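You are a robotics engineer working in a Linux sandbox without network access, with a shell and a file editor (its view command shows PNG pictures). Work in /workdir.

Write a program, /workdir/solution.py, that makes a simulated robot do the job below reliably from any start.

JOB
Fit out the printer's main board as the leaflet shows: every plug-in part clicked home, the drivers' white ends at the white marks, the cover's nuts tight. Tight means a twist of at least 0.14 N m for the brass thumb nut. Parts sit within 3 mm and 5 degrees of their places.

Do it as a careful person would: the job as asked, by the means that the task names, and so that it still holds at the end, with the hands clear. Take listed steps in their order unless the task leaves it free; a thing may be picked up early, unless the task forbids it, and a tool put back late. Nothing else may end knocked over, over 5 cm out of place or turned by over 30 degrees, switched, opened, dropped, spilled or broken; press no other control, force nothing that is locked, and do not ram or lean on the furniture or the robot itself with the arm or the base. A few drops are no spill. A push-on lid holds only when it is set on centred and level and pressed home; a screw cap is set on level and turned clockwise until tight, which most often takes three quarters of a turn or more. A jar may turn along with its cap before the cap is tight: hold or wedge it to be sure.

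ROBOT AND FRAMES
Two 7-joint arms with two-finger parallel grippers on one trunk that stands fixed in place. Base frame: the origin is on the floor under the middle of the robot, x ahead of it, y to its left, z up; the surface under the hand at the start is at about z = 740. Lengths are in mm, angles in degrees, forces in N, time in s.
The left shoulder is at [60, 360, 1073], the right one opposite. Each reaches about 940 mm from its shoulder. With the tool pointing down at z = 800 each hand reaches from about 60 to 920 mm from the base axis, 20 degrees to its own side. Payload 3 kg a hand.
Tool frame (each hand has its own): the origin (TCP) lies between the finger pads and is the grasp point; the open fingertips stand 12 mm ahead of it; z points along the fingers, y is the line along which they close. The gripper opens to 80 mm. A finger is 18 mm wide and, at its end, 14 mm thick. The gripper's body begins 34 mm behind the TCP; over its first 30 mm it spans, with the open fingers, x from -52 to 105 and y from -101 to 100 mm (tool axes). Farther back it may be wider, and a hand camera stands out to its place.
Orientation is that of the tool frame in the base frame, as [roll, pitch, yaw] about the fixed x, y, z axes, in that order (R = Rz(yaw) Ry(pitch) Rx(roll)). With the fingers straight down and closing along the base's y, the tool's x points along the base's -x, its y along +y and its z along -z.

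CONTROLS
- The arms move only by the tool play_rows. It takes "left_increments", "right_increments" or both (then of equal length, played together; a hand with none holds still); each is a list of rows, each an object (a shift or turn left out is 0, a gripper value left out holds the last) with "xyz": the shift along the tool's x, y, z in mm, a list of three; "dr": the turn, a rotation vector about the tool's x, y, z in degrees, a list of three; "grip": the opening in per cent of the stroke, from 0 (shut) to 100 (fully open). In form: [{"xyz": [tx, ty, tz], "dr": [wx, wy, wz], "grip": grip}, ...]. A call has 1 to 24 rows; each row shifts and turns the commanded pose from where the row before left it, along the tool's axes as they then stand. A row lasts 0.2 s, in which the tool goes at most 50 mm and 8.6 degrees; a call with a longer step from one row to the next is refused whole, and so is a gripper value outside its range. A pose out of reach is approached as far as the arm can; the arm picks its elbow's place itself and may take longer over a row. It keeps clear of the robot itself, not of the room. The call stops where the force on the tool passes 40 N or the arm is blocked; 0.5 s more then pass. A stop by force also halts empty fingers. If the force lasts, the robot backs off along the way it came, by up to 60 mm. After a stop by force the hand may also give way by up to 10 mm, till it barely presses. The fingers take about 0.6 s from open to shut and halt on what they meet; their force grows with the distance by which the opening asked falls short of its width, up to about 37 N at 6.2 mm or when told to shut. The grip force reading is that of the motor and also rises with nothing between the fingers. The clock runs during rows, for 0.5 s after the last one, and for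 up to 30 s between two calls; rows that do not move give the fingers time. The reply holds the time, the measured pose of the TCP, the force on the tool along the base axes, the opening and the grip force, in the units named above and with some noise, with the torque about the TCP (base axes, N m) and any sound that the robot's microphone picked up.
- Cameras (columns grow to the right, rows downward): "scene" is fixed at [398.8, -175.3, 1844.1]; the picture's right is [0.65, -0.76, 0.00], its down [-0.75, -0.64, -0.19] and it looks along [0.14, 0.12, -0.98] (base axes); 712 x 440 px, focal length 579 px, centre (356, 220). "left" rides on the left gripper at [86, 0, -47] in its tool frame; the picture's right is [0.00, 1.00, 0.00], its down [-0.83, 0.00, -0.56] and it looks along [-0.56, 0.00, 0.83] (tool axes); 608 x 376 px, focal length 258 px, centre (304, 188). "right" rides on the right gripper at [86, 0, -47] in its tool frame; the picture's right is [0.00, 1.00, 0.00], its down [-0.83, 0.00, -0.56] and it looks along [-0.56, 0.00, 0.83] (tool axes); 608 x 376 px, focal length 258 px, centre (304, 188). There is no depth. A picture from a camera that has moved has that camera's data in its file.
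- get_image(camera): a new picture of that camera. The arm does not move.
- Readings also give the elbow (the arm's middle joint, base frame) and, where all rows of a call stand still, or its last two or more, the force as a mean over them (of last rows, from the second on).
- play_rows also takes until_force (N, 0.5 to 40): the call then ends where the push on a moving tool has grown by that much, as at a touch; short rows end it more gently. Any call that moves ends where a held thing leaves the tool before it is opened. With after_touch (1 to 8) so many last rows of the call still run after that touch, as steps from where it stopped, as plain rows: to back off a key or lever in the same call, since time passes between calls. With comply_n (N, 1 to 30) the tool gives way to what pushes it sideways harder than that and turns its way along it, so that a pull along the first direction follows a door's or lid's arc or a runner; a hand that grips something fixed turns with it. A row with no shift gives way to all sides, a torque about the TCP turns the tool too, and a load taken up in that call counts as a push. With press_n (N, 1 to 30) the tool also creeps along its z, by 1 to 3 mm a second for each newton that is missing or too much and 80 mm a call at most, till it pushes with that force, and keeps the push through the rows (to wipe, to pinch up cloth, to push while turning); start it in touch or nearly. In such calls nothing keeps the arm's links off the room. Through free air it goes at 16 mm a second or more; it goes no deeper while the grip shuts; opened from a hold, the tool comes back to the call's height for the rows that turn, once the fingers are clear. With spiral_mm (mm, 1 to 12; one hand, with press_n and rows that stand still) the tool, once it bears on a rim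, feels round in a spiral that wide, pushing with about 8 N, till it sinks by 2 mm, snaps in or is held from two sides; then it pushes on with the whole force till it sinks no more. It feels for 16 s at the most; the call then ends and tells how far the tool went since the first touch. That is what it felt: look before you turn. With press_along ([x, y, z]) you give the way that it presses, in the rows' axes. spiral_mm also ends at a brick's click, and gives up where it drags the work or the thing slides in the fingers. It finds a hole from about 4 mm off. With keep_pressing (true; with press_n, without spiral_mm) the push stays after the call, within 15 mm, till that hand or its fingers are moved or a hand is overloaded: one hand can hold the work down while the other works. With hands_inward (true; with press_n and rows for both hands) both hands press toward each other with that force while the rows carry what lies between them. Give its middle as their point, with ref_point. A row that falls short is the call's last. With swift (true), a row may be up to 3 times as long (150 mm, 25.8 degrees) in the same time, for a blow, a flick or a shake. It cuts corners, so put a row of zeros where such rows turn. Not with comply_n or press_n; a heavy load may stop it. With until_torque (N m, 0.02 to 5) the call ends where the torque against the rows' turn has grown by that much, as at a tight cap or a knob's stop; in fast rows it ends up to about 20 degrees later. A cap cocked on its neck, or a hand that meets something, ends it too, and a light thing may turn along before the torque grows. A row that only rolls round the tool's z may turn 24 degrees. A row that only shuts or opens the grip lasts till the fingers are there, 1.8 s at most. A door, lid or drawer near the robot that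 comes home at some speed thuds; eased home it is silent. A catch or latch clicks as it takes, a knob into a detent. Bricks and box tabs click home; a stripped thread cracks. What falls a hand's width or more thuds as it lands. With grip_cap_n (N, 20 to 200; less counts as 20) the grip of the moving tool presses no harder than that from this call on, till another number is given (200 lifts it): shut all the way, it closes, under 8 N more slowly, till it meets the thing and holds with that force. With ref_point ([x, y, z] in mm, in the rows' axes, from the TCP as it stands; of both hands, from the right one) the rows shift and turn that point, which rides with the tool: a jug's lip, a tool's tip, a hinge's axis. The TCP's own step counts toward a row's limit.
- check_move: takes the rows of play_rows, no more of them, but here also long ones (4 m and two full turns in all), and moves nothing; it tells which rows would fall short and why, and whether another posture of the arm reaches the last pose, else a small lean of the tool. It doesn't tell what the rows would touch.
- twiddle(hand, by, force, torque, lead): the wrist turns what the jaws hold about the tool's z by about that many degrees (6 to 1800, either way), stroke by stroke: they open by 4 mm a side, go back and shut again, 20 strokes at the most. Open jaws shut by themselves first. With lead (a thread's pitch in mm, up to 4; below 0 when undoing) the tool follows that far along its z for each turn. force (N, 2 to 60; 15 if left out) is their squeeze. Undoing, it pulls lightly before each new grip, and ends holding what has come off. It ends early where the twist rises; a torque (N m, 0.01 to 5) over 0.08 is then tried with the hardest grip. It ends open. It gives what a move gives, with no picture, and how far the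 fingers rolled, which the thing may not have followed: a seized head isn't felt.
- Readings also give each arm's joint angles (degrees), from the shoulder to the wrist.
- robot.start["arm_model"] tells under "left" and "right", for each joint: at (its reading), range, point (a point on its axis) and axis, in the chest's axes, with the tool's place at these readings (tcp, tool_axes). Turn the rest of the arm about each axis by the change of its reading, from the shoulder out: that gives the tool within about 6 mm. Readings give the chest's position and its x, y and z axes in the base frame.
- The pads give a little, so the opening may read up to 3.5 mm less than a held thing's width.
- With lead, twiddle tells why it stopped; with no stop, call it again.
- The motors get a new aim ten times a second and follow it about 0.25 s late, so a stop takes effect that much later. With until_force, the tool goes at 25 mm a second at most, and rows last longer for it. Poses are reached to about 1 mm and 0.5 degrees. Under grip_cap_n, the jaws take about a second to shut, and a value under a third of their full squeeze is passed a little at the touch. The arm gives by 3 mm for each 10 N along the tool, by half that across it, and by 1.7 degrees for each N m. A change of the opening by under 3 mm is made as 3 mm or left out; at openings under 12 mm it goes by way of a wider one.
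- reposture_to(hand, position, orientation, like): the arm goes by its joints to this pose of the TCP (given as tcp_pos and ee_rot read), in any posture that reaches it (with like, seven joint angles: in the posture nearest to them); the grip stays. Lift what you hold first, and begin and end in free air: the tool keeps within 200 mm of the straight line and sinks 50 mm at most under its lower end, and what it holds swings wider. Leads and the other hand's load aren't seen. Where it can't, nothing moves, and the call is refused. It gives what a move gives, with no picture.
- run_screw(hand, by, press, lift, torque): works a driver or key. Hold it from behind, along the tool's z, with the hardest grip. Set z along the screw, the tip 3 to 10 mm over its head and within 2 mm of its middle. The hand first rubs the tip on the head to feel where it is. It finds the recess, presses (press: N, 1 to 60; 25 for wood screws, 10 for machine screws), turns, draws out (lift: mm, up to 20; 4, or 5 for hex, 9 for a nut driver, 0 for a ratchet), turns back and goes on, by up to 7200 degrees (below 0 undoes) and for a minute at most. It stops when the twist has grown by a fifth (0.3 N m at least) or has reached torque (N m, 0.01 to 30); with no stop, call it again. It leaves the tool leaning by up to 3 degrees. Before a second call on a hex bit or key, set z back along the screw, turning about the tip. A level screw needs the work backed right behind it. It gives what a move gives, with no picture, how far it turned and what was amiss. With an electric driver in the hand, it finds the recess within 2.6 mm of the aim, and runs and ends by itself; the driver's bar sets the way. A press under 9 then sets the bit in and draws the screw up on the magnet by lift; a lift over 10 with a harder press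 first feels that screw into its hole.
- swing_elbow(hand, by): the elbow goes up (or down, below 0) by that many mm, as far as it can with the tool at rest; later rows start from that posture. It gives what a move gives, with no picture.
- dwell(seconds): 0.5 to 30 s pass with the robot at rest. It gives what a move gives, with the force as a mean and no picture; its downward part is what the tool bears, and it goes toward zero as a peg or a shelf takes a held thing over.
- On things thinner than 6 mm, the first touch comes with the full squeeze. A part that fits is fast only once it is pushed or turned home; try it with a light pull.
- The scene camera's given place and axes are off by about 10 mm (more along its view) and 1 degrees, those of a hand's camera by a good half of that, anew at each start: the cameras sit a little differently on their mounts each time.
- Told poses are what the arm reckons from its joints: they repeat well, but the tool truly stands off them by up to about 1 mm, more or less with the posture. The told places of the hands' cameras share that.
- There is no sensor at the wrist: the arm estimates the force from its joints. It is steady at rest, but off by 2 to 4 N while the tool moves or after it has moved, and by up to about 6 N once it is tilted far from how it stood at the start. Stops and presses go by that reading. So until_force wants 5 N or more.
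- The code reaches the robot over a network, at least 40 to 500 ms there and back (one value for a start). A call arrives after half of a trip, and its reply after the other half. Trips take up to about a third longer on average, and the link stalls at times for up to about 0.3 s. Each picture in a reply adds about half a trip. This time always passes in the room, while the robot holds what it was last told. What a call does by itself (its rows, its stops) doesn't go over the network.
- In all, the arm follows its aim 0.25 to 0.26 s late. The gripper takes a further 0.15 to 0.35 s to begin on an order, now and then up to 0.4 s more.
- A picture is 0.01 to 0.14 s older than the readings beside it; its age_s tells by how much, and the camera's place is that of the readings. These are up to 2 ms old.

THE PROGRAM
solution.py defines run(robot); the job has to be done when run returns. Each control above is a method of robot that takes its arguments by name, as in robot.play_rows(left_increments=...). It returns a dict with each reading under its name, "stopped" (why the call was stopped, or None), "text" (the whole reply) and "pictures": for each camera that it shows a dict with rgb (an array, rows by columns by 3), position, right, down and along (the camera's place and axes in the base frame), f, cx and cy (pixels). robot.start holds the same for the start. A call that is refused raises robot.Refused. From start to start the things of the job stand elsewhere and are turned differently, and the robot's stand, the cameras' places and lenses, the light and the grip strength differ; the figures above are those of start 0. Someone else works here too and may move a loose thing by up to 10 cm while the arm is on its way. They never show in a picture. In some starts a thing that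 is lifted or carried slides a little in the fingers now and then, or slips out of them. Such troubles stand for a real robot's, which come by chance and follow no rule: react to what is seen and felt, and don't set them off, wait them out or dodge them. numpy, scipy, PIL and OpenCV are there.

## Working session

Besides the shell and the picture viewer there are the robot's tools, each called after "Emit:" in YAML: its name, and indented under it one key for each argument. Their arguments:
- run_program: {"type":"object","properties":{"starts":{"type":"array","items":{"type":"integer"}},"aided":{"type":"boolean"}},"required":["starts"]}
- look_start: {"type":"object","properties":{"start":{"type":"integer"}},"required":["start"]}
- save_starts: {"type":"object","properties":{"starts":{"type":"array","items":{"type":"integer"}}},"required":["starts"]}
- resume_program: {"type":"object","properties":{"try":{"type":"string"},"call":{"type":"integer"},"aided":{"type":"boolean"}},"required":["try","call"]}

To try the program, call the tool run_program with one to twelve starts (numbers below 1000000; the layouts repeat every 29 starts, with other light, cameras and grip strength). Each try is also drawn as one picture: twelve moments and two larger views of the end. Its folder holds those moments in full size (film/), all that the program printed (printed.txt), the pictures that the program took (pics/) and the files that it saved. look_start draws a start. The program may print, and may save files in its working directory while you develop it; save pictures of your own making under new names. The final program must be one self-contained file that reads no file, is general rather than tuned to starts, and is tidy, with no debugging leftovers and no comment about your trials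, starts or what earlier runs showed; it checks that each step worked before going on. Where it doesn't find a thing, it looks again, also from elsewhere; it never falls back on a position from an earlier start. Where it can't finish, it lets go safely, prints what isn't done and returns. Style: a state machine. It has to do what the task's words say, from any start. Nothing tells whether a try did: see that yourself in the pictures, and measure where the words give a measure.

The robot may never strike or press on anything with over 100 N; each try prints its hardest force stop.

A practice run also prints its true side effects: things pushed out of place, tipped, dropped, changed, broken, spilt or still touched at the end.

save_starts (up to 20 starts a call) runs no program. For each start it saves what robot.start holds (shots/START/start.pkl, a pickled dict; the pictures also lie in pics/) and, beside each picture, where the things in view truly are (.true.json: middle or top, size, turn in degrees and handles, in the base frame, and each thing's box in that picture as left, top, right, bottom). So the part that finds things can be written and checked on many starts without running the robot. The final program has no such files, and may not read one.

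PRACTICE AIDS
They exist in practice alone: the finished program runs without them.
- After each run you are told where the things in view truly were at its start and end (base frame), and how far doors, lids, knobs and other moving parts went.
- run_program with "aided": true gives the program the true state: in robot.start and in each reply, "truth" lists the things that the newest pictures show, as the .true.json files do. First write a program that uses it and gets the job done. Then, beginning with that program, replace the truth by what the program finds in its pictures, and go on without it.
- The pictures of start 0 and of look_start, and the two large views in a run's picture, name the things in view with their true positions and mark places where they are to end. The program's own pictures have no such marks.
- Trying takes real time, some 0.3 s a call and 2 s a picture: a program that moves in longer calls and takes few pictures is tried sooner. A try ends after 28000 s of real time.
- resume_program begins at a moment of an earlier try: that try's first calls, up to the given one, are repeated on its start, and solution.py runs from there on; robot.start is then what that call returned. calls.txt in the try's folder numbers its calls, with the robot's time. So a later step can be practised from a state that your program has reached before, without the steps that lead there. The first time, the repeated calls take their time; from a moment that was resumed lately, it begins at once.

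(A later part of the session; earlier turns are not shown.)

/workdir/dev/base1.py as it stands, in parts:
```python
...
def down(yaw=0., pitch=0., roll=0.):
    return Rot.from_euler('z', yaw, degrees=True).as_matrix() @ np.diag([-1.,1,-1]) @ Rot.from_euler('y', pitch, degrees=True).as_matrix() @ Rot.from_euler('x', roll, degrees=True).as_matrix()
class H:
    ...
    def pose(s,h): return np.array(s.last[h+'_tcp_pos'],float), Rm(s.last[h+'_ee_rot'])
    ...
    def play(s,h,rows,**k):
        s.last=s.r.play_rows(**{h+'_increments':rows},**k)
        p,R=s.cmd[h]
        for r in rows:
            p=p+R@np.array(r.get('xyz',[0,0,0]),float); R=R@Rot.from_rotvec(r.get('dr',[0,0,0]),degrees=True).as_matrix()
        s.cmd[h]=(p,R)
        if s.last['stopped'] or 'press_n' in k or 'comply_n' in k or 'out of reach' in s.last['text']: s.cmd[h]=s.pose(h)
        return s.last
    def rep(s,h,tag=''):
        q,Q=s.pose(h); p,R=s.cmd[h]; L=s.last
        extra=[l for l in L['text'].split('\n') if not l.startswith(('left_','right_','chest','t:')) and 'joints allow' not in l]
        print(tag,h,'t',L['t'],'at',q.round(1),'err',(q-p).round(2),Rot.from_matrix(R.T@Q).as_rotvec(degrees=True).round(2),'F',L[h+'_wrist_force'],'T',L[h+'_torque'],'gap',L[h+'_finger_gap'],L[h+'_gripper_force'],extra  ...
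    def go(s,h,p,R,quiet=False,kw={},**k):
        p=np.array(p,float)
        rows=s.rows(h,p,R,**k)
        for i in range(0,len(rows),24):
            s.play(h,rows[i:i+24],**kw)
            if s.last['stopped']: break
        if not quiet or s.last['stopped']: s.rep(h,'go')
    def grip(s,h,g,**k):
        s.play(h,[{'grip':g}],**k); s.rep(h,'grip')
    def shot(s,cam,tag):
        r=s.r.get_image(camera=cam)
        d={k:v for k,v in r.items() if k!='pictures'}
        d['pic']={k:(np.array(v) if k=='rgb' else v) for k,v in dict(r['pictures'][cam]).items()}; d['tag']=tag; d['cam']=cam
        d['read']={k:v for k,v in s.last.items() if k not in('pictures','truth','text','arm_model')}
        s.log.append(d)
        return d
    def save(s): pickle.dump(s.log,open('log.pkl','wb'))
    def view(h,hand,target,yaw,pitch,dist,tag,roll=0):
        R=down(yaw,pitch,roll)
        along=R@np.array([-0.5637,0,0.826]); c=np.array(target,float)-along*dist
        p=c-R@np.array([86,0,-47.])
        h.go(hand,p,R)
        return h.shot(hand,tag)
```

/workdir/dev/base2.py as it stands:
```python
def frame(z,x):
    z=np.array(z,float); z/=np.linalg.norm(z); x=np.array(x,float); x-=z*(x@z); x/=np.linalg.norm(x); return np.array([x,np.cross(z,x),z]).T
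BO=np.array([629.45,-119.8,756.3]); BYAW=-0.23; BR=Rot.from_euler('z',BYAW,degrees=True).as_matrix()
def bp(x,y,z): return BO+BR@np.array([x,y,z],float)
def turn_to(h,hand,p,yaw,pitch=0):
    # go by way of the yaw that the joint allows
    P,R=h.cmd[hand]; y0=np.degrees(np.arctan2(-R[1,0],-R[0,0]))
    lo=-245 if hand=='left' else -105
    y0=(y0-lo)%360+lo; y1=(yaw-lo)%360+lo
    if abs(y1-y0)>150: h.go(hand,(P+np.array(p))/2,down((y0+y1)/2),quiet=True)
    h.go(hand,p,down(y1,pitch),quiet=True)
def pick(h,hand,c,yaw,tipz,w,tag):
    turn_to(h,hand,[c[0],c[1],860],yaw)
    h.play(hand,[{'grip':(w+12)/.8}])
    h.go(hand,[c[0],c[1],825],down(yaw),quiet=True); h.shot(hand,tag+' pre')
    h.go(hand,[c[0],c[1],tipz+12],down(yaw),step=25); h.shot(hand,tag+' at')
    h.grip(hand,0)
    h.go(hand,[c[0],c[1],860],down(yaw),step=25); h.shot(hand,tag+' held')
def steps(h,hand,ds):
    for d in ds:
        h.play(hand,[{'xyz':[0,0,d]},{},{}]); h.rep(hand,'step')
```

View /workdir/tmp/a.png

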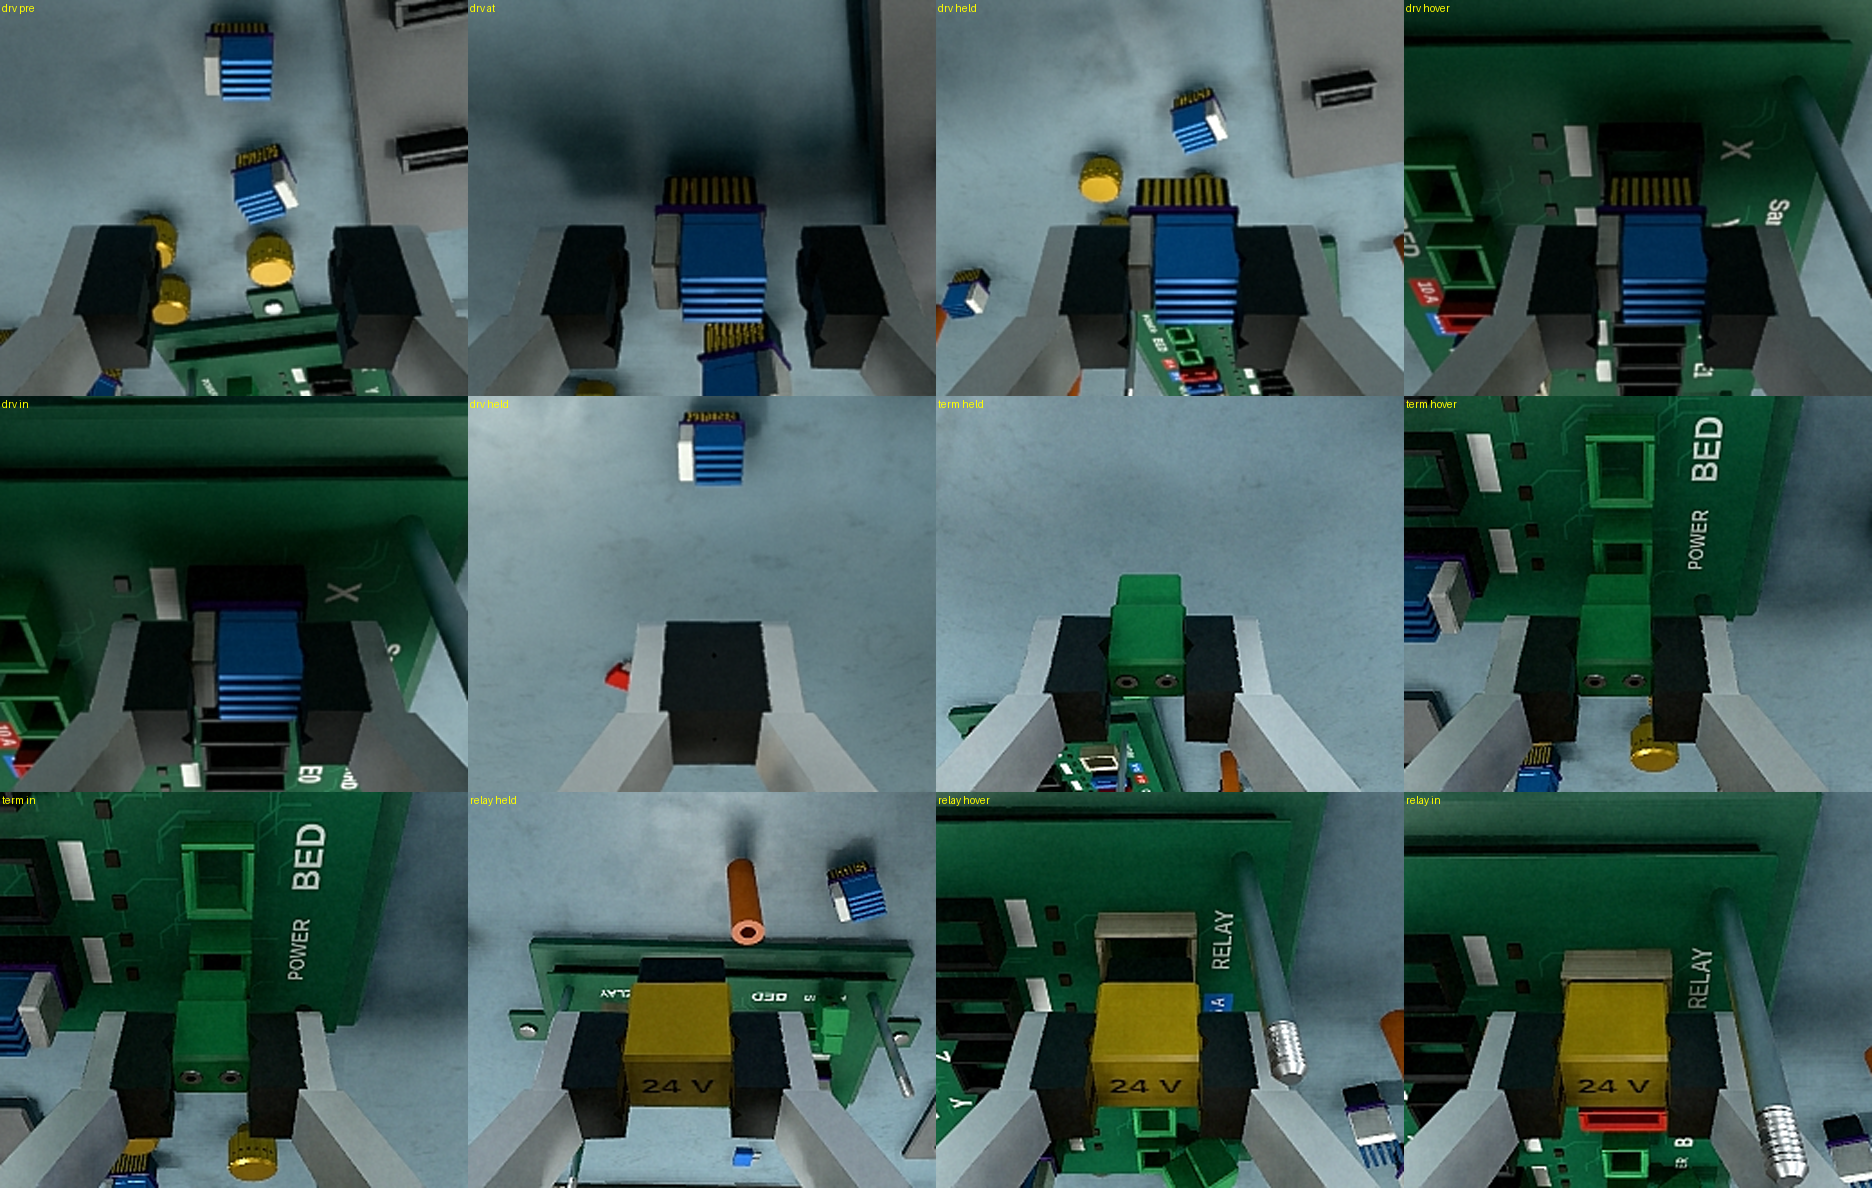

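View /workdir/tmp/b.png

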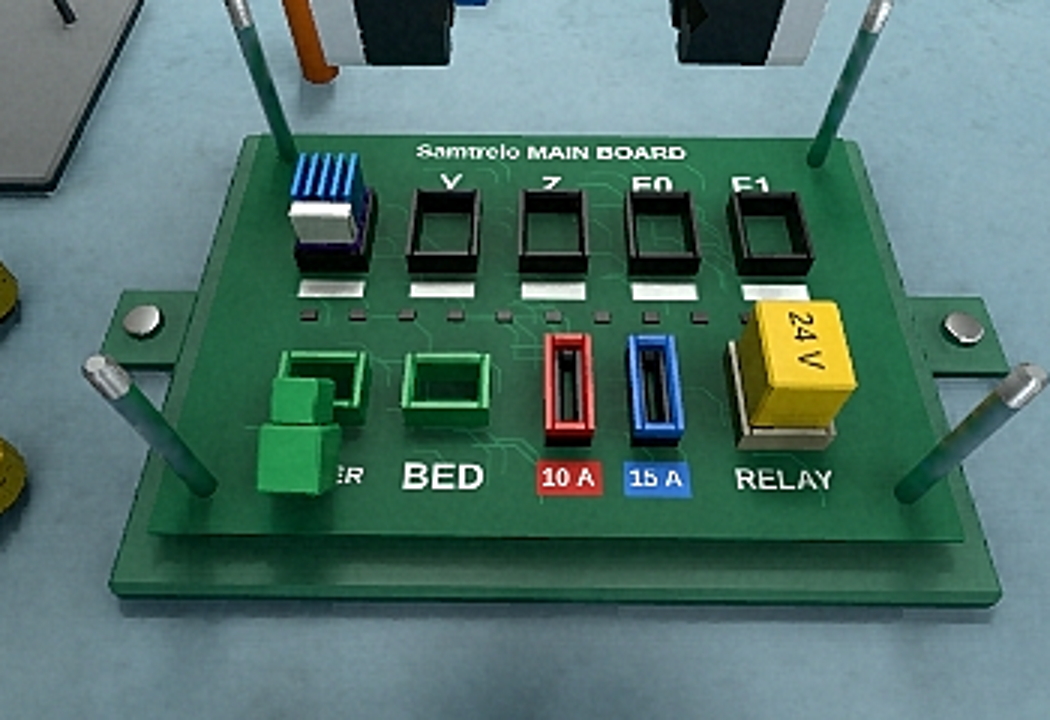

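```bash
cd /workdir; python3 - <<'EOF'
s=open('/workdir/dev/base1.py').read()
s=s.replace("and 'joints allow' not in l]","and 'joints allow' not in l and 'stops so far' not in l]")
s=s.replace("'err',(q-p).round(2),Rot.from_matrix(R.T@Q).as_rotvec(degrees=True).round(2),","'err',(q-p).round(1),")
open('/workdir/dev/base1.py','w').write(s)
s=open('/workdir/dev/base2.py').read()
s=s.replace("""def pick(h,hand,c,yaw,tipz,w,tag):
""","""def sync(h,hand): h.cmd[hand]=h.pose(hand)
def up(h,hand,z=860):
    p,R=h.cmd[hand]; h.go(hand,[p[0],p[1],z],R,quiet=True,step=25); sync(h,hand)
def pick(h,hand,c,yaw,tipz,w,tag):
    for i in range(3):
        pick1(h,hand,c,yaw,tipz,w,tag)
        if h.last[hand+'_finger_gap']>2: return
def pick1(h,hand,c,yaw,tipz,w,tag):
""").replace("h.go(hand,[c[0],c[1],tipz+12],down(yaw),step=25); h.shot(hand,tag+' at')","h.go(hand,[c[0],c[1],tipz+12],down(yaw),step=25,quiet=True)").replace("[c[0],c[1],825]","[c[0],c[1],835]")
open('/workdir/dev/base2.py','w').write(s)
EOF
cat dev/base1.py dev/base2.py > solution.py; cat >> solution.py <<'EOF'
def sleeve(h,hand,c,post,yaw):
    pick(h,hand,c,yaw,766,12,'sleeve')
    y=(90 if hand=='right' else -90)
    turn_to(h,hand,bp(*post,120),y)
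    h.go(hand,bp(*post,51+38+4),down(y)); h.shot(hand,'sleeve hover')
    steps(h,hand,[4,4,4])
    h.go(hand,bp(*post,38),down(y),step=5,kw={'until_force':8})
    h.grip(hand,25); up(h,hand,880)
def run(robot):
    h=H(robot)
    h.go('right',[450,-380,1000],down())
    print('reversed driver')
    pick(h,'left',(644,84),100-180,751,20,'drv')
    turn_to(h,'left',bp(20,56,100),-90+BYAW)
    h.go('left',bp(20,56,23+9),down(-90+BYAW))
    h.play('left',[{}]*8,press_n=25); h.rep('left','press')
    h.grip('left',35); up(h,'left')
    sleeve(h,'left',(739,-41),(50,75),-90)
    sleeve(h,'left',(444,-50),(-50,75),-90)
    h.go('left',[450,380,1000],down())
    print('reversed relay')
    pick(h,'right',(481,-138),182,754,21,'relay')
    turn_to(h,'right',bp(-28,-50,100),90+BYAW)
    h.go('right',bp(-28,-50,26+10),down(90+BYAW))
    h.play('right',[{}]*8,press_n=25); h.rep('right','press')
    h.grip('right',35); up(h,'right')
    print('terminal')
    pick(h,'right',(519,-426),171,752,12,'term')
    turn_to(h,'right',bp(-28,52,100),90+BYAW)
    h.go('right',bp(-28,52+1.5,24+11),down(90+BYAW))
    h.play('right',[{}]*8,press_n=25); h.rep('right','press')
    h.grip('right',25); up(h,'right')
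    pick(h,'right',(561,-252),0,752,12,'term')
    turn_to(h,'right',bp(-28,24,100),90+BYAW)
    h.go('right',bp(-28+2.5,24,24+11),down(90+BYAW))
    h.play('right',[{}]*8,press_n=25,spiral_mm=4); h.rep('right','press')
    h.grip('right',25); up(h,'right')
    sleeve(h,'right',(517,-114),(-50,-75),90)
    print('cover')
    pick(h,'right',(710,-392),63-90,748,44,'cover')
    turn_to(h,'right',bp(0,0,130),BYAW)
    h.go('right',bp(0,0,51+20+4),down(BYAW)); h.shot('right','cover hover')
    steps(h,'right',[3,2,2,2,2,2,2,2])
    h.shot('right','cover in')
    h.grip('right',70); up(h,'right',900)
    h.go('right',[450,-380,1000],down())
    print('nut')
    pick(h,'left',(512,133),-90,743,19,'nut')
    turn_to(h,'left',bp(-50,75,120),-90)
    h.go('left',bp(-50,75,51+15+4),down(-90)); h.shot('left','nut hover')
    steps(h,'left',[3,2,2,2,2])
    h.shot('left','nut on')
    for i in range(2):
        h.last=robot.twiddle(hand='left',by=1800,force=15,torque=.2,lead=1.); sync(h,'left'); h.rep('left','twiddle')
        h.shot('left','nut tw')
    up(h,'left',900)
    h.view('left',bp(0,0,40),-45,0,220,'board')
    h.save()
EOF
```

```text
(no output)
```

Emit:
run_program:
  starts: [0]
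  aided: true

```text
start 0: the program ran to its end; ended at 343 s after 169 calls; force stops 3, the hardest at 40 N; side effects: none; picture: runs/008_start0/film.png
truly, at the start (base frame, mm): spacer sleeve middle [739.0, -41.0, 760.0], turned -103.0 degrees; spacer sleeve middle [814.0, 14.0, 760.0], turned -5.0 degrees; spacer sleeve middle [444.0, -50.0, 760.0], turned 152.0 degrees; spacer sleeve middle [517.0, -114.0, 760.0], turned -98.0 degrees; fan cover middle [710.0, -392.0, 752.0], turned 63.0 degrees; motor driver middle [375.0, 191.0, 751.0], turned 35.0 degrees; motor driver middle [648.0, 139.0, 751.0], turned -103.0 degrees; motor driver middle [644.0, 84.0, 751.0], turned 100.0 degrees; motor driver middle [484.0, -19.0, 751.0], turned 89.0 degrees; motor driver middle [519.0, -65.0, 751.0], turned 22.0 degrees; terminal block middle [519.0, -426.0, 751.0], turned 171.0 degrees; terminal block middle [561.0, -252.0, 751.0], turned 0.0 degrees; red fuse middle [513.0, 241.0, 743.0], turned 0.0 degrees; blue fuse middle [787.0, -88.0, 743.0], turned -93.0 degrees; yellow relay middle [481.0, -138.0, 753.0], turned 2.0 degrees; brass thumb nut middle [512.0, 133.0, 748.0], turned 129.0 degrees
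truly, at the end (base frame, mm): spacer sleeve middle [680.0, -45.0, 776.0], turned -103.0 degrees; spacer sleeve middle [814.0, 14.0, 760.0], turned -5.0 degrees; spacer sleeve middle [580.0, -45.0, 776.0], turned 151.0 degrees; spacer sleeve middle [580.0, -195.0, 776.0], turned -98.0 degrees; fan cover middle [629.0, -119.0, 808.0], turned 90.0 degrees; motor driver middle [375.0, 191.0, 751.0], turned 35.0 degrees; motor driver middle [648.0, 139.0, 751.0], turned -103.0 degrees; motor driver middle [650.0, -64.0, 767.0], turned 89.0 degrees; motor driver middle [484.0, -19.0, 751.0], turned 89.0 degrees; motor driver middle [519.0, -65.0, 751.0], turned 22.0 degrees; terminal block middle [602.0, -68.0, 768.0], turned 90.0 degrees; terminal block middle [523.0, -200.0, 751.0], turned 4.0 degrees; red fuse middle [513.0, 241.0, 743.0], turned 0.0 degrees; blue fuse middle [787.0, -88.0, 743.0], turned -93.0 degrees; yellow relay middle [602.0, -170.0, 769.0], turned -90.0 degrees; brass thumb nut middle [580.0, -45.0, 808.0], turned -44.0 degrees
 T [0.02, -0.13, 0.08] gap 39.8 36.8 
step right t 186.3 at [ 629.9 -119.5  825.2] err [0.4 0.3 0.9] F [0.2, -1.6, 0.6] T [0.21, -0.22, -0.03] gap 39.8 36.5 
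step right t 187.5 at [ 630.2 -119.7  822.8] err [0.7 0.1 0.5] F [0.0, -0.7, 1.0] T [-0.04, -0.08, -0.04] gap 39.8 37.1 
step right t 188.8 at [ 630.2 -119.7  821.3] err [0.7 0.1 1. ] F [0.3, -0.7, -0.1] T [0.0, 0.04, 0.2] gap 39.8 36.8 
step right t 190.0 at [ 630.3 -119.5  819.5] err [0.8 0.3 1.2] F [1.4, -0.8, 1.1] T [-0.1, 0.1, 0.24] gap 39.8 37.0 
step right t 191.2 at [ 630.4 -119.6  816.9] err [0.9 0.2 0.6] F [1.9, -1.1, 1.0] T [-0.09, -0.02, 0.02] gap 39.8 37.2 
step right t 192.5 at [ 630.3 -119.2  816.5] err [0.8 0.6 2.2] F [0.9, -1.7, 4.9] T [-0.12, 0.0, 0.07] gap 39.8 36.8 
grip right t 193.9 at [ 630.  -119.4  814.8] err [0.5 0.4 0.5] F [1.2, -0.1, 2.6] T [-0.15, 0.01, 0.06] gap 55.6 0.1 
go right t 197.6 at [ 449.4 -379.7  998.8] err [-0.6  0.3 -1.2] F [-0.4, 1.1, 0.5] T [-0.11, -0.12, 0.15] gap 55.6 0.0 
nut
grip left t 205.7 at [512.  133.1 754.4] err [ 0.   0.1 -0.6] F [-0.2, 1.3, -1.2] T [-0.16, -0.15, 0.2] gap 18.2 36.8 
go left t 207.3 at [511.9 132.9 859.3] err [-0.1 -0.1 -0.7] F [-1.3, 1.6, -3.6] T [0.02, -0.28, -0.1] gap 18.2 37.2 
go left t 210.2 at [580.8 -45.2 825.4] err [ 1.  -0.6 -0.9] F [1.2, 2.6, -0.8] T [-0.17, 0.14, 0.11] gap 18.2 36.8 
step left t 211.6 at [580.2 -44.4 822.1] err [ 0.4  0.2 -1.2] F [0.0, 2.1, 0.2] T [0.02, -0.05, 0.17] gap 18.2 37.1 
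step left t 212.8 at [579.9 -44.8 819.3] err [ 0.1 -0.2 -2. ] F [-0.4, -0.9, -2.7] T [0.25, 0.05, 0.17] gap 18.2 37.8 
step left t 214.0 at [579.9 -44.8 819.3] err [ 0.1 -0.2  0. ] F [-3.2, -0.3, 1.1] T [0.23, 0.08, 0.18] gap 18.2 37.2 
step left t 215.2 at [579.9 -44.8 819.3] err [ 0.1 -0.2  2. ] F [-4.7, 0.9, 5.0] T [0.24, 0.1, 0.2] gap 18.2 37.1 
step left t 216.5 at [579.9 -44.8 819.2] err [ 0.1 -0.2  3.9] F [-6.3, 2.4, 9.2] T [0.26, 0.09, 0.19] gap 18.2 36.8 
twiddle left t 278.8 at [580.1 -44.9 815.9] err [0. 0. 0.] F [2.4, 2.6, -1.1] T [-0.34, 0.25, 0.13] gap 29.4 0.0 ['fingers rolled: 1070.0', 'strokes: 7']
twiddle left t 339.1 at [580.1 -45.5 814.6] err [0. 0. 0.] F [-0.1, 1.3, -1.7] T [-0.01, 0.27, 0.11] gap 29.4 0.1 ['fingers rolled: 900.0', 'strokes: 6']
go left t 342.4 at [584.8 -53.3 904.6] err [0. 0. 0.] F [1.0, 1.8, -1.6] T [-0.24, -0.03, 0.09] gap 29.4 0.0 ['left hand out of reach, approached as far as the arm can: row 4 (row 4: joint 7 at its end (1 is at the shoulder); short by 3.0 mm and 7.0 degrees)']
```

```bash
cd /workdir; cat runs/008_start0/printed.txt | cut -c1-400 | head -75
```

```text
go right t 1.2 at [ 449.9 -380.   999.8] err [-0.1  0.  -0.2] F [1.1, 0.3, 1.1] T [-0.17, 0.2, -0.01] gap 80.1 0.1 
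reversed driver
grip left t 8.8 at [643.5  83.5 763. ] err [-0.5 -0.5  0. ] F [1.3, 1.9, -0.8] T [-0.11, 0.16, 0.35] gap 17.9 37.2 
go left t 10.3 at [643.8  84.1 860.2] err [-0.2  0.1  0.2] F [0.1, 0.9, -1.2] T [-0.14, -0.14, 0.0] gap 17.9 37.0 
go left t 13.9 at [649.6 -62.9 788.6] err [-0.1  1.   0.3] F [2.4, 2.0, -1.0] T [-0.09, 0.28, 0.3] gap 17.9 37.1 
press left t 16.1 at [650.6 -64.5 779. ] err [0. 0. 0.] F [-7.6, 7.5, 25.5] T [0.06, 0.4, 0.23] gap 17.9 37.5 
grip left t 18.7 at [649.5 -65.3 778.7] err [-1.1 -0.8 -0.3] F [1.5, 1.4, -2.0] T [-0.09, 0.3, 0.21] gap 27.8 0.0 
grip left t 26.2 at [738.7 -40.9 777.7] err [-0.3  0.1 -0.3] F [1.5, 0.4, -0.8] T [0.07, 0.03, 0.22] gap 11.7 37.0 
go left t 27.6 at [738.6 -41.1 859.4] err [-0.4 -0.1 -0.6] F [-0.3, 1.4, -3.3] T [-0.14, -0.12, 0.05] gap 11.7 37.0 
go left t 29.8 at [679.6 -45.6 849.8] err [-0.2 -0.6  0.5] F [1.5, -0.7, -2.1] T [0.09, 0.31, 0.3] gap 11.7 37.0 
step left t 31.2 at [679.5 -45.1 845.4] err [-0.3 -0.1  0.1] F [1.7, 0.9, 0.8] T [0.06, 0.3, 0.39] gap 11.7 37.1 
step left t 32.4 at [679.5 -45.2 841.1] err [-0.3 -0.2 -0.2] F [1.8, 1.9, 0.6] T [0.04, 0.16, 0.31] gap 11.7 38.0 
step left t 33.7 at [679.7 -45.3 837.5] err [-0.1 -0.3  0.2] F [1.2, 2.2, -1.2] T [-0.03, 0.14, 0.32] gap 11.7 37.2 
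go left t 36.1 at [679.6 -45.  793.8] err [-0.2  0.  -0.5] F [0.4, 3.3, -2.6] T [-0.07, -0.15, 0.29] gap 11.7 36.6 
grip left t 37.3 at [679.5 -44.9 793.9] err [-0.3  0.1 -0.4] F [0.1, 3.1, -2.6] T [-0.08, -0.16, 0.3] gap 19.5 0.1 
grip left t 45.1 at [443.6 -50.2 777.6] err [-0.4 -0.2 -0.4] F [1.0, 0.0, -0.1] T [-0.13, 0.01, 0.39] gap 11.7 37.3 
go left t 46.5 at [443.6 -49.6 859.5] err [-0.4  0.4 -0.5] F [-0.1, 3.2, -1.2] T [-0.3, -0.11, 0.1] gap 11.7 37.1 
go left t 49.1 at [579.6 -44.5 849.9] err [-0.2  0.1  0.6] F [2.7, 1.4, -2.3] T [0.02, 0.35, 0.12] gap 11.7 37.2 
step left t 50.5 at [579.3 -44.3 845. ] err [-0.5  0.3 -0.3] F [1.6, 0.2, -0.2] T [0.06, 0.2, 0.17] gap 11.7 36.8 
step left t 51.8 at [579.6 -44.8 841.2] err [-0.2 -0.2 -0.1] F [4.0, -1.9, -0.4] T [0.02, 0.41, 0.28] gap 11.7 37.3 
step left t 53.0 at [579.8 -44.8 836.7] err [ 0.  -0.2 -0.6] F [3.5, -0.9, -0.3] T [0.03, 0.42, 0.28] gap 11.7 36.5 
go left t 55.4 at [579.8 -44.9 794.6] err [ 0.  -0.3  0.3] F [3.7, -1.1, -0.4] T [-0.2, -0.06, 0.3] gap 11.7 36.7 
grip left t 57.0 at [579.1 -44.1 793.7] err [-0.7  0.5 -0.6] F [0.4, 0.5, -1.5] T [-0.06, -0.21, 0.28] gap 19.5 0.1 
go left t 61.4 at [ 449.8  379.5 1000.4] err [-0.2 -0.5  0.4] F [0.2, 1.0, -1.4] T [-0.11, -0.18, 0.4] gap 19.5 0.0 
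reversed relay
grip right t 72.4 at [ 481.1 -138.4  766.8] err [ 0.1 -0.4  0.8] F [2.0, 0.5, 1.5] T [0.0, 0.16, 0.06] gap 20.3 36.7 
go right t 73.8 at [ 480.8 -138.5  860.9] err [-0.2 -0.5  0.9] F [-0.2, -0.8, 1.8] T [0.13, -0.15, 0.02] gap 20.3 37.0 
go right t 78.1 at [ 601.1 -170.5  793. ] err [-0.1 -0.8  0.7] F [0.2, -0.9, 1.1] T [0.01, 0.02, -0.02] gap 20.3 37.1 
press right t 80.3 at [ 602.  -170.6  782.1] err [0. 0. 0.] F [-5.6, -4.8, 25.2] T [-0.16, 0.48, 0.23] gap 20.3 37.1 ['heard: snap']
grip right t 82.7 at [ 601.9 -170.6  782.3] err [-0.1  0.   0.2] F [0.4, 0.0, 1.1] T [-0.14, 0.37, 0.24] gap 28.1 0.1 
terminal
grip right t 91.9 at [ 518.8 -426.1  764.4] err [-0.2 -0.1  0.4] F [-0.1, 0.6, 1.4] T [-0.13, 0.03, 0.07] gap 11.4 36.8 
go right t 93.4 at [ 518.8 -426.7  860.4] err [-0.2 -0.7  0.4] F [0.9, 0.6, 0.3] T [-0.09, -0.08, 0.09] gap 11.4 36.7 
go right t 97.7 at [601.3 -66.3 790.9] err [-0.4 -0.1 -0.4] F [0.0, -1.4, 0.6] T [0.13, -0.06, 0.07] gap 11.4 36.9 
press right t 100.0 at [602.3 -66.9 780.3] err [0. 0. 0.] F [-7.3, -6.3, 25.4] T [-0.05, -0.05, 0.07] gap 11.4 37.2 ['heard: snap']
grip right t 102.3 at [602.2 -67.  780.3] err [-0.1 -0.1  0. ] F [0.3, -0.5, 2.0] T [0.01, -0.21, 0.03] gap 20.5 0.0 
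go right t 110.6 at [ 562.5 -251.7  771.2] err [0. 0. 0.] F [0.5, -1.5, 2.2] T [0.05, -0.06, -0.06] gap 24.4 0.0 ['stopped in row 3 (right hand): the force on the tool passed its limit at 40 N (the readings are from after the stop); the commanded pose is now the measured one']
grip right t 111.8 at [ 562.5 -251.6  771.2] err [0.  0.1 0. ] F [0.5, -1.5, 2.1] T [0.05, -0.06, -0.08] gap 0.0 25.2 
go right t 113.3 at [ 560.9 -252.3  860.1] err [-0.1 -0.3  0.1] F [-1.0, -0.5, 0.9] T [0.17, -0.15, -0.01] gap 0.0 25.3 
go right t 118.0 at [ 561.6 -251.5  770.3] err [0. 0. 0.] F [-0.1, -1.1, 1.4] T [0.06, 0.0, 0.12] gap 23.9 0.1 ['stopped in row 3 (right hand): the force on the tool passed its limit at 40 N (the readings are from after the stop); the commanded pose is now the measured one']
grip right t 119.3 at [ 561.5 -251.5  770.4] err [-0.1  0.   0.1] F [-0.2, -1.1, 1.4] T [0.08, -0.01, 0.11] gap 0.0 28.9 
go right t 120.7 at [ 561.1 -252.8  859.6] err [ 0.1 -0.8 -0.4] F [1.4, -2.2, -0.4] T [0.2, 0.17, 0.01] gap 0.0 28.4 
go right t 125.4 at [ 561.3 -252.7  770.7] err [0. 0. 0.] F [1.4, 0.7, 0.4] T [-0.13, -0.05, 0.01] gap 23.9 0.0 ['stopped in row 3 (right hand): the force on the tool passed its limit at 40 N (the readings are from after the stop); the commanded pose is now the measured one']
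grip right t 126.6 at [ 561.2 -252.7  770.8] err [-0.1  0.   0.1] F [1.2, 0.8, 0.6] T [-0.14, -0.07, 0.01] gap 0.0 28.8 
go right t 128.0 at [ 560.5 -251.9  859.9] err [-0.5  0.1 -0.1] F [0.5, 0.0, -1.2] T [-0.21, 0.03, 0.09] gap 0.0 28.8 
go right t 132.3 at [604.6 -95.2 791.9] err [0.6 0.5 0.6] F [0.7, 0.0, 0.1] T [-0.11, -0.03, 0.06] gap 0.0 28.2 
press right t 145.9 at [ 596.1 -101.9  777.3] err [0. 0. 0.] F [5.9, -7.2, 9.1] T [-0.15, 0.17, 0.18] gap 0.0 28.8 ['the right tool went since the first touch: [-8.0, -6.6, 0.0]']
grip right t 147.8 at [ 596.  -102.   777.2] err [-0.1 -0.1 -0.1] F [1.9, -0.7, -0.1] T [0.09, 0.22, 0.09] gap 20.0 0.2 
grip right t 155.4 at [ 517.9 -114.1  778.5] err [ 0.9 -0.1  0.5] F [0.6, -1.0, 2.4] T [0.12, -0.03, -0.01] gap 11.7 36.9 
go right t 156.8 at [ 517.3 -114.3  860.5] err [ 0.3 -0.3  0.5] F [0.3, 0.0, 1.0] T [-0.24, 0.09, 0.11] gap 11.7 36.8 
go right t 159.1 at [ 579.8 -194.6  849.5] err [ 0.7 -0.   0.2] F [0.7, -0.6, 1.2] T [0.05, -0.04, 0.15] gap 11.7 36.8 
step right t 160.5 at [ 579.9 -194.8  844.7] err [ 0.8 -0.2 -0.6] F [-0.6, 0.0, 1.0] T [-0.05, -0.09, 0.0] gap 11.7 36.9 
step right t 161.8 at [ 580.  -194.9  840.9] err [ 0.9 -0.3 -0.4] F [-0.3, -0.9, 1.7] T [-0.04, 0.06, 0.04] gap 11.7 37.2 
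step right t 163.0 at [ 580.1 -194.8  837.5] err [ 1.  -0.2  0.2] F [0.4, -0.8, 1.3] T [0.09, -0.01, 0.0] gap 11.7 36.9 
go right t 165.4 at [ 580.  -194.5  794.4] err [0.9 0.1 0.1] F [0.4, -0.4, 4.7] T [0.0, -0.02, 0.06] gap 11.7 37.2 
grip right t 167.2 at [ 579.9 -194.4  793.5] err [ 0.8  0.2 -0.8] F [-0.1, -1.3, 2.8] T [0.09, -0.02, 0.03] gap 19.5 0.0 
cover
grip right t 177.7 at [ 710.8 -391.3  760.4] err [0.8 0.7 0.4] F [0.5, 0.1, 1.7] T [0.09, -0.17, 0.1] gap 39.8 37.0 
go right t 179.1 at [ 710.6 -391.6  860. ] err [0.6 0.4 0. ] F [0.2, -1.6, 0.6] T [0.02, -0.02, -0.08] gap 39.8 36.6 
go right t 182.4 at [ 630.  -119.3  832.8] err [0.5 0.5 1.5] F [-0.5, -0.3, 1.0] T [-0.02, -0.08, 0.04] gap 39.8 37.0 
step right t 183.8 at [ 629.8 -119.5  828.9] err [0.3 0.3 0.6] F [-0.7, -0.6, 0.0] T [0.08, -0.12, 0.04] gap 39.8 37.4 
step right t 185.1 at [ 630.  -119.5  827.5] err [0.5 0.3 1.2] F [-0.1, -0.2, 0.2] T [0.02, -0.13, 0.08] gap 39.8 36.8 
step right t 186.3 at [ 629.9 -119.5  825.2] err [0.4 0.3 0.9] F [0.2, -1.6, 0.6] T [0.21, -0.22, -0.03] gap 39.8 36.5 
step right t 187.5 at [ 630.2 -119.7  822.8] err [0.7 0.1 0.5] F [0.0, -0.7, 1.0] T [-0.04, -0.08, -0.04] gap 39.8 37.1 
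step right t 188.8 at [ 630.2 -119.7  821.3] err [0.7 0.1 1. ] F [0.3, -0.7, -0.1] T [0.0, 0.04, 0.2] gap 39.8 36.8 
step right t 190.0 at [ 630.3 -119.5  819.5] err [0.8 0.3 1.2] F [1.4, -0.8, 1.1] T [-0.1, 0.1, 0.24] gap 39.8 37.0 
step right t 191.2 at [ 630.4 -119.6  816.9] err [0.9 0.2 0.6] F [1.9, -1.1, 1.0] T [-0.09, -0.02, 0.02] gap 39.8 37.2 
step right t 192.5 at [ 630.3 -119.2  816.5] err [0.8 0.6 2.2] F [0.9, -1.7, 4.9] T [-0.12, 0.0, 0.07] gap 39.8 36.8 
grip right t 193.9 at [ 630.  -119.4  814.8] err [0.5 0.4 0.5] F [1.2, -0.1, 2.6] T [-0.15, 0.01, 0.06] gap 55.6 0.1 
go right t 197.6 at [ 449.4 -379.7  998.8] err [-0.6  0.3 -1.2] F [-0.4, 1.1, 0.5] T [-0.11, -0.12, 0.15] gap 55.6 0.0 
nut
grip left t 205.7 at [512.  133.1 754.4] err [ 0.   0.1 -0.6] F [-0.2, 1.3, -1.2] T [-0.16, -0.15, 0.2] gap 18.2 36.8 
go left t 207.3 at [511.9 132.9 859.3] err [-0.1 -0.1 -0.7] F [-1.3, 1.6, -3.6] T [0.02, -0.28, -0.1] gap 18.2 37.2 
go left t 210.2 at [580.8 -45.2 825.4] err [ 1.  -0.6 -0.9] F [1.2, 2.6, -0.8] T [-0.17, 0.14, 0.11] gap 18.2 36.8 
step left t 211.6 at [580.2 -44.4 822.1] err [ 0.4  0.2 -1.2] F [0.0, 2.1, 0.2] T [0.02, -0.05, 0.17] gap 18.2 37.1 
```

```bash
cd /workdir; tail -8 runs/008_start0/calls.txt; cat dev/base1.py dev/base2.py > solution.py; cat >> solution.py <<'EOF'
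def run(robot):
    h=H(robot)
    h.rep('left','resume')
    for i in range(3):
        h.last=robot.twiddle(hand='left',by=900,force=15,torque=.2,lead=1.); sync(h,'left'); h.rep('left','twiddle'); print({k:v for k,v in h.last.items() if not k.startswith(('right','text','truth','chest'))})
        if 'strokes: 6' not in h.last['text']: break
    h.last=robot.dwell(seconds=.5); h.rep('left','dwell')
    h.grip('left',0)
    h.play('left',[{},{},{}]); h.rep('left','still')
    for i in range(6):
        h.play('left',[{'dr':[0,0,.4]},{},{}]); h.rep('left','twist'); print(h.last['left_ee_rot'])
    h.grip('left',40)
    h.save()
EOF
```

```text
162 216.6 s get_image
163 278.8 s twiddle
164 278.9 s get_image
165 339.1 s twiddle
166 339.2 s get_image
167 340.7 s play_rows
168 342.4 s play_rows
169 342.5 s get_image
```

Emit:
resume_program:
  try: "008_start0"
  call: 165
  aided: true

```text
start 0: the program ran to its end; ended at 386 s after 11 calls; force stops 3, the hardest at 40 N; side effects: none; picture: runs/009_start0/film.png
truly, at the start (base frame, mm): spacer sleeve middle [739.0, -41.0, 760.0], turned -103.0 degrees; spacer sleeve middle [814.0, 14.0, 760.0], turned -5.0 degrees; spacer sleeve middle [444.0, -50.0, 760.0], turned 152.0 degrees; spacer sleeve middle [517.0, -114.0, 760.0], turned -98.0 degrees; fan cover middle [710.0, -392.0, 752.0], turned 63.0 degrees; motor driver middle [375.0, 191.0, 751.0], turned 35.0 degrees; motor driver middle [648.0, 139.0, 751.0], turned -103.0 degrees; motor driver middle [644.0, 84.0, 751.0], turned 100.0 degrees; motor driver middle [484.0, -19.0, 751.0], turned 89.0 degrees; motor driver middle [519.0, -65.0, 751.0], turned 22.0 degrees; terminal block middle [519.0, -426.0, 751.0], turned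 171.0 degrees; terminal block middle [561.0, -252.0, 751.0], turned 0.0 degrees; red fuse middle [513.0, 241.0, 743.0], turned 0.0 degrees; blue fuse middle [787.0, -88.0, 743.0], turned -93.0 degrees; yellow relay middle [481.0, -138.0, 753.0], turned 2.0 degrees; brass thumb nut middle [512.0, 133.0, 748.0], turned 129.0 degrees
truly, at the end (base frame, mm): spacer sleeve middle [680.0, -45.0, 776.0], turned -103.0 degrees; spacer sleeve middle [814.0, 14.0, 760.0], turned -5.0 degrees; spacer sleeve middle [580.0, -45.0, 776.0], turned 151.0 degrees; spacer sleeve middle [580.0, -195.0, 776.0], turned -98.0 degrees; fan cover middle [629.0, -119.0, 808.0], turned 90.0 degrees; motor driver middle [648.0, 139.0, 751.0], turned -103.0 degrees; motor driver middle [650.0, -64.0, 767.0], turned 89.0 degrees; motor driver middle [484.0, -19.0, 751.0], turned 89.0 degrees; motor driver middle [519.0, -65.0, 751.0], turned 22.0 degrees; terminal block middle [602.0, -68.0, 768.0], turned 90.0 degrees; terminal block middle [523.0, -200.0, 751.0], turned 4.0 degrees; red fuse middle [513.0, 241.0, 743.0], turned 0.0 degrees; blue fuse middle [787.0, -88.0, 743.0], turned -93.0 degrees; yellow relay middle [602.0, -170.0, 769.0], turned -90.0 degrees; brass thumb nut middle [580.0, -45.0, 808.0], turned 103.0 degrees; brass thumb nut middle [591.0, 56.0, 748.0], turned -88.0 degrees
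resume left t 339.1 at [580.2 -45.5 814.5] err [0. 0. 0.] F [-0.1, 1.3, -1.7] T [-0.01, 0.27, 0.11] gap 29.4 0.1 ['fingers rolled: 900.0', 'strokes: 6']
twiddle left t 373.2 at [580.1 -45.3 814.2] err [0. 0. 0.] F [0.9, 2.5, -0.3] T [-0.16, 0.01, 0.15] gap 29.1 0.1 ['fingers rolled: 210.0', 'strokes: 4', 'stopped: the twist at the wrist rose to the torque asked for']
{'stopped': 'the twist at the wrist rose to the torque asked for', 't': 373.2, 'left_tcp_pos': [580.1, -45.3, 814.2], 'left_ee_rot': [179.6, -0.7, 66.0], 'left_wrist_force': [0.9, 2.5, -0.3], 'left_mean force': [0.97, 2.68, -0.35], 'left_torque': [-0.16, 0.01, 0.15], 'left_finger_gap': 29.1, 'left_gripper_force': 0.1, 'left_joint angles': [18.3, 41.7, 21.6, 100.8, -22.9, 41.5, -61.8], 'left_elbow': [305.0, 247.1, 1258.0], 'stops so far': '3, the hardest at 40 N', 'fingers rolled': 210.0, 'strokes': 4, 'pictures': {}}
dwell left t 374.3 at [580.1 -45.3 814.2] err [0. 0. 0.] F [0.9, 2.7, -0.4] T [-0.18, 0.01, 0.15] gap 29.1 0.0 
grip left t 375.9 at [580.1 -45.3 814.2] err [0. 0. 0.] F [-0.3, 3.7, 1.1] T [-0.23, -0.04, 0.09] gap 18.2 36.9 
still left t 377.1 at [580.1 -45.3 814.2] err [0. 0. 0.] F [2.0, 0.9, -0.2] T [-0.16, 0.01, 0.18] gap 18.2 37.1 
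twist left t 378.4 at [580.1 -45.3 814.2] err [0. 0. 0.] F [1.9, 1.7, -0.3] T [-0.06, 0.14, 0.28] gap 18.2 36.8 
[179.6, -0.7, 65.7]
twist left t 379.6 at [580.1 -45.3 814.2] err [0. 0. 0.] F [0.1, 3.3, 0.5] T [-0.27, -0.09, 0.23] gap 18.2 37.2 
[179.7, -0.7, 65.3]
twist left t 380.8 at [580.1 -45.3 814.2] err [0. 0. 0.] F [1.4, 1.4, -0.2] T [-0.24, -0.13, 0.25] gap 18.2 37.2 
[179.7, -0.7, 65.0]
twist left t 382.1 at [580.1 -45.3 814.2] err [0. 0. 0.] F [1.8, 1.7, -0.4] T [-0.08, 0.17, 0.28] gap 18.2 37.1 
[179.7, -0.7, 64.6]
twist left t 383.3 at [580.1 -45.3 814.2] err [0. 0. 0.] F [0.5, 3.5, 0.6] T [-0.08, 0.22, 0.27] gap 17.9 37.5 
[179.6, -0.5, 64.2]
twist left t 384.5 at [580.1 -45.3 814.2] err [0. 0. 0.] F [0.8, 3.1, 0.1] T [-0.11, 0.19, 0.26] gap 17.9 36.7 
[179.6, -0.5, 63.9]
grip left t 385.6 at [580.  -45.4 814.2] err [-0.1 -0.1  0. ] F [0.9, 2.9, 0.3] T [-0.24, 0.01, 0.22] gap 32.0 0.0
```

```bash
cd /workdir; ls runs; cat runs/009*/printed.txt | cut -c1-900 | head -75
```

```text
003_start0
004_start0
005_start0
006_start0
007_start0
008_start0
009_start0
resume left t 339.1 at [580.2 -45.5 814.5] err [0. 0. 0.] F [-0.1, 1.3, -1.7] T [-0.01, 0.27, 0.11] gap 29.4 0.1 ['fingers rolled: 900.0', 'strokes: 6']
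twiddle left t 373.2 at [580.1 -45.3 814.2] err [0. 0. 0.] F [0.9, 2.5, -0.3] T [-0.16, 0.01, 0.15] gap 29.1 0.1 ['fingers rolled: 210.0', 'strokes: 4', 'stopped: the twist at the wrist rose to the torque asked for']
{'stopped': 'the twist at the wrist rose to the torque asked for', 't': 373.2, 'left_tcp_pos': [580.1, -45.3, 814.2], 'left_ee_rot': [179.6, -0.7, 66.0], 'left_wrist_force': [0.9, 2.5, -0.3], 'left_mean force': [0.97, 2.68, -0.35], 'left_torque': [-0.16, 0.01, 0.15], 'left_finger_gap': 29.1, 'left_gripper_force': 0.1, 'left_joint angles': [18.3, 41.7, 21.6, 100.8, -22.9, 41.5, -61.8], 'left_elbow': [305.0, 247.1, 1258.0], 'stops so far': '3, the hardest at 40 N', 'fingers rolled': 210.0, 'strokes': 4, 'pictures': {}}
dwell left t 374.3 at [580.1 -45.3 814.2] err [0. 0. 0.] F [0.9, 2.7, -0.4] T [-0.18, 0.01, 0.15] gap 29.1 0.0 
grip left t 375.9 at [580.1 -45.3 814.2] err [0. 0. 0.] F [-0.3, 3.7, 1.1] T [-0.23, -0.04, 0.09] gap 18.2 36.9 
still left t 377.1 at [580.1 -45.3 814.2] err [0. 0. 0.] F [2.0, 0.9, -0.2] T [-0.16, 0.01, 0.18] gap 18.2 37.1 
twist left t 378.4 at [580.1 -45.3 814.2] err [0. 0. 0.] F [1.9, 1.7, -0.3] T [-0.06, 0.14, 0.28] gap 18.2 36.8 
[179.6, -0.7, 65.7]
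twist left t 379.6 at [580.1 -45.3 814.2] err [0. 0. 0.] F [0.1, 3.3, 0.5] T [-0.27, -0.09, 0.23] gap 18.2 37.2 
[179.7, -0.7, 65.3]
twist left t 380.8 at [580.1 -45.3 814.2] err [0. 0. 0.] F [1.4, 1.4, -0.2] T [-0.24, -0.13, 0.25] gap 18.2 37.2 
[179.7, -0.7, 65.0]
twist left t 382.1 at [580.1 -45.3 814.2] err [0. 0. 0.] F [1.8, 1.7, -0.4] T [-0.08, 0.17, 0.28] gap 18.2 37.1 
[179.7, -0.7, 64.6]
twist left t 383.3 at [580.1 -45.3 814.2] err [0. 0. 0.] F [0.5, 3.5, 0.6] T [-0.08, 0.22, 0.27] gap 17.9 37.5 
[179.6, -0.5, 64.2]
twist left t 384.5 at [580.1 -45.3 814.2] err [0. 0. 0.] F [0.8, 3.1, 0.1] T [-0.11, 0.19, 0.26] gap 17.9 36.7 
[179.6, -0.5, 63.9]
grip left t 385.6 at [580.  -45.4 814.2] err [-0.1 -0.1  0. ] F [0.9, 2.9, 0.3] T [-0.24, 0.01, 0.22] gap 32.0 0.0 
```

```bash
cd /workdir; cat dev/base1.py dev/base2.py > solution.py; cat >> solution.py <<'EOF'
def run(robot):
    h=H(robot)
    h.rep('left','resume'); print(h.last['left_joint angles'],h.last['left_ee_rot'])
    def tw(n,d,tag):
        out=[]
        for i in range(n):
            h.play('left',[{'dr':[0,0,d],'xyz':[0,0,d/360*.8*(tag!='free')]},{},{}]); L=h.last
            out.append(f"{L['left_ee_rot'][2]:.0f}:{L['left_torque'][2]:.2f}"+('*'+str([l for l in L['text'].split('\n') if 'heard' in l]) if 'heard' in L['text'] else ''))
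        print(tag,d,' '.join(out)); h.rep('left')
    j=h.last['left_joint angles'][6]
    n=int((100-j)/20)
    h.play('left',[{'dr':[0,0,-20]}]*n)
    tw(5,8,'free'); tw(5,-8,'free')
    h.grip('left',0)
    h.play('left',[{'dr':[0,0,20],'xyz':[0,0,.044]}]*5)
    tw(24,8,'nut')
    h.grip('left',40)
    h.save()
EOF
```

```text
(no output)
```

Emit:
resume_program:
  try: "008_start0"
  call: 165
  aided: true

```text
start 0: the program ran to its end; ended at 389 s after 38 calls; force stops 0; side effects: none; picture: runs/010_start0/film.png
truly, at the start (base frame, mm): spacer sleeve middle [739.0, -41.0, 760.0], turned -103.0 degrees; spacer sleeve middle [814.0, 14.0, 760.0], turned -5.0 degrees; spacer sleeve middle [444.0, -50.0, 760.0], turned 152.0 degrees; spacer sleeve middle [517.0, -114.0, 760.0], turned -98.0 degrees; fan cover middle [710.0, -392.0, 752.0], turned 63.0 degrees; motor driver middle [375.0, 191.0, 751.0], turned 35.0 degrees; motor driver middle [648.0, 139.0, 751.0], turned -103.0 degrees; motor driver middle [644.0, 84.0, 751.0], turned 100.0 degrees; motor driver middle [484.0, -19.0, 751.0], turned 89.0 degrees; motor driver middle [519.0, -65.0, 751.0], turned 22.0 degrees; terminal block middle [519.0, -426.0, 751.0], turned 171.0 degrees; terminal block middle [561.0, -252.0, 751.0], turned 0.0 degrees; red fuse middle [513.0, 241.0, 743.0], turned 0.0 degrees; blue fuse middle [787.0, -88.0, 743.0], turned -93.0 degrees; yellow relay middle [481.0, -138.0, 753.0], turned 2.0 degrees; brass thumb nut middle [512.0, 133.0, 748.0], turned 129.0 degrees
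truly, at the end (base frame, mm): spacer sleeve middle [680.0, -45.0, 776.0], turned -103.0 degrees; spacer sleeve middle [814.0, 14.0, 760.0], turned -5.0 degrees; spacer sleeve middle [580.0, -45.0, 776.0], turned 151.0 degrees; spacer sleeve middle [580.0, -195.0, 776.0], turned -98.0 degrees; fan cover middle [629.0, -119.0, 808.0], turned 90.0 degrees; motor driver middle [375.0, 191.0, 751.0], turned 35.0 degrees; motor driver middle [650.0, -64.0, 767.0], turned 89.0 degrees; motor driver middle [484.0, -19.0, 751.0], turned 89.0 degrees; motor driver middle [519.0, -65.0, 751.0], turned 22.0 degrees; terminal block middle [602.0, -68.0, 768.0], turned 90.0 degrees; terminal block middle [523.0, -200.0, 751.0], turned 4.0 degrees; red fuse middle [513.0, 241.0, 743.0], turned 0.0 degrees; blue fuse middle [787.0, -88.0, 743.0], turned -93.0 degrees; yellow relay middle [602.0, -170.0, 769.0], turned -90.0 degrees; brass thumb nut middle [580.0, -45.0, 808.0], turned 96.0 degrees; brass thumb nut middle [591.0, 56.0, 748.0], turned -88.0 degrees
resume left t 339.1 at [580.2 -45.5 814.5] err [0. 0. 0.] F [-0.1, 1.3, -1.7] T [-0.01, 0.27, 0.11] gap 29.4 0.1 ['fingers rolled: 900.0', 'strokes: 6']
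[-1.3, 51.5, 45.1, 99.0, -47.6, 49.6, -195.2] [-179.0, -0.2, -80.6]
free 8 -168:0.01 -176:0.17 175:0.28 168:0.08 160:0.31
 left t 348.6 at [580.5 -45.6 814.8] err [ 0.3 -0.1  0.3] F [0.2, 2.8, -1.9] T [-0.2, -0.08, 0.31] gap 29.4 0.2 
free -8 168:0.21 176:0.24 -177:0.12 -169:0.06 -160:0.23
 left t 354.8 at [580.5 -45.  814.6] err [0.3 0.5 0.1] F [0.2, 1.6, -3.4] T [-0.1, -0.04, 0.23] gap 29.4 0.0 
grip left t 356.0 at [580.5 -45.  814.6] err [0.3 0.5 0.1] F [0.1, 2.0, -3.2] T [-0.09, 0.01, 0.24] gap 18.2 36.9 
nut 8 91:0.13 84:0.07 76:0.12 67:0.18 60:0.16 51:0.10 44:0.16 36:0.20 28:0.18 20:0.19 11:0.01 4:0.22 -4:0.04 -13:0.11 -20:0.19 -28:0.02 -36:0.08 -44:0.25 -52:0.39 -60:0.31 -68:0.15 -76:0.23 -84:0.19 -92:0.00
 left t 387.2 at [580.  -45.  814.3] err [-0.2  0.5  0.4] F [1.5, 1.6, -0.9] T [-0.16, 0.06, 0.0] gap 18.2 37.3 
grip left t 388.5 at [580.  -45.  814.3] err [-0.2  0.5  0.4] F [0.9, 1.3, -0.6] T [-0.09, 0.12, 0.01] gap 32.2 0.0
```

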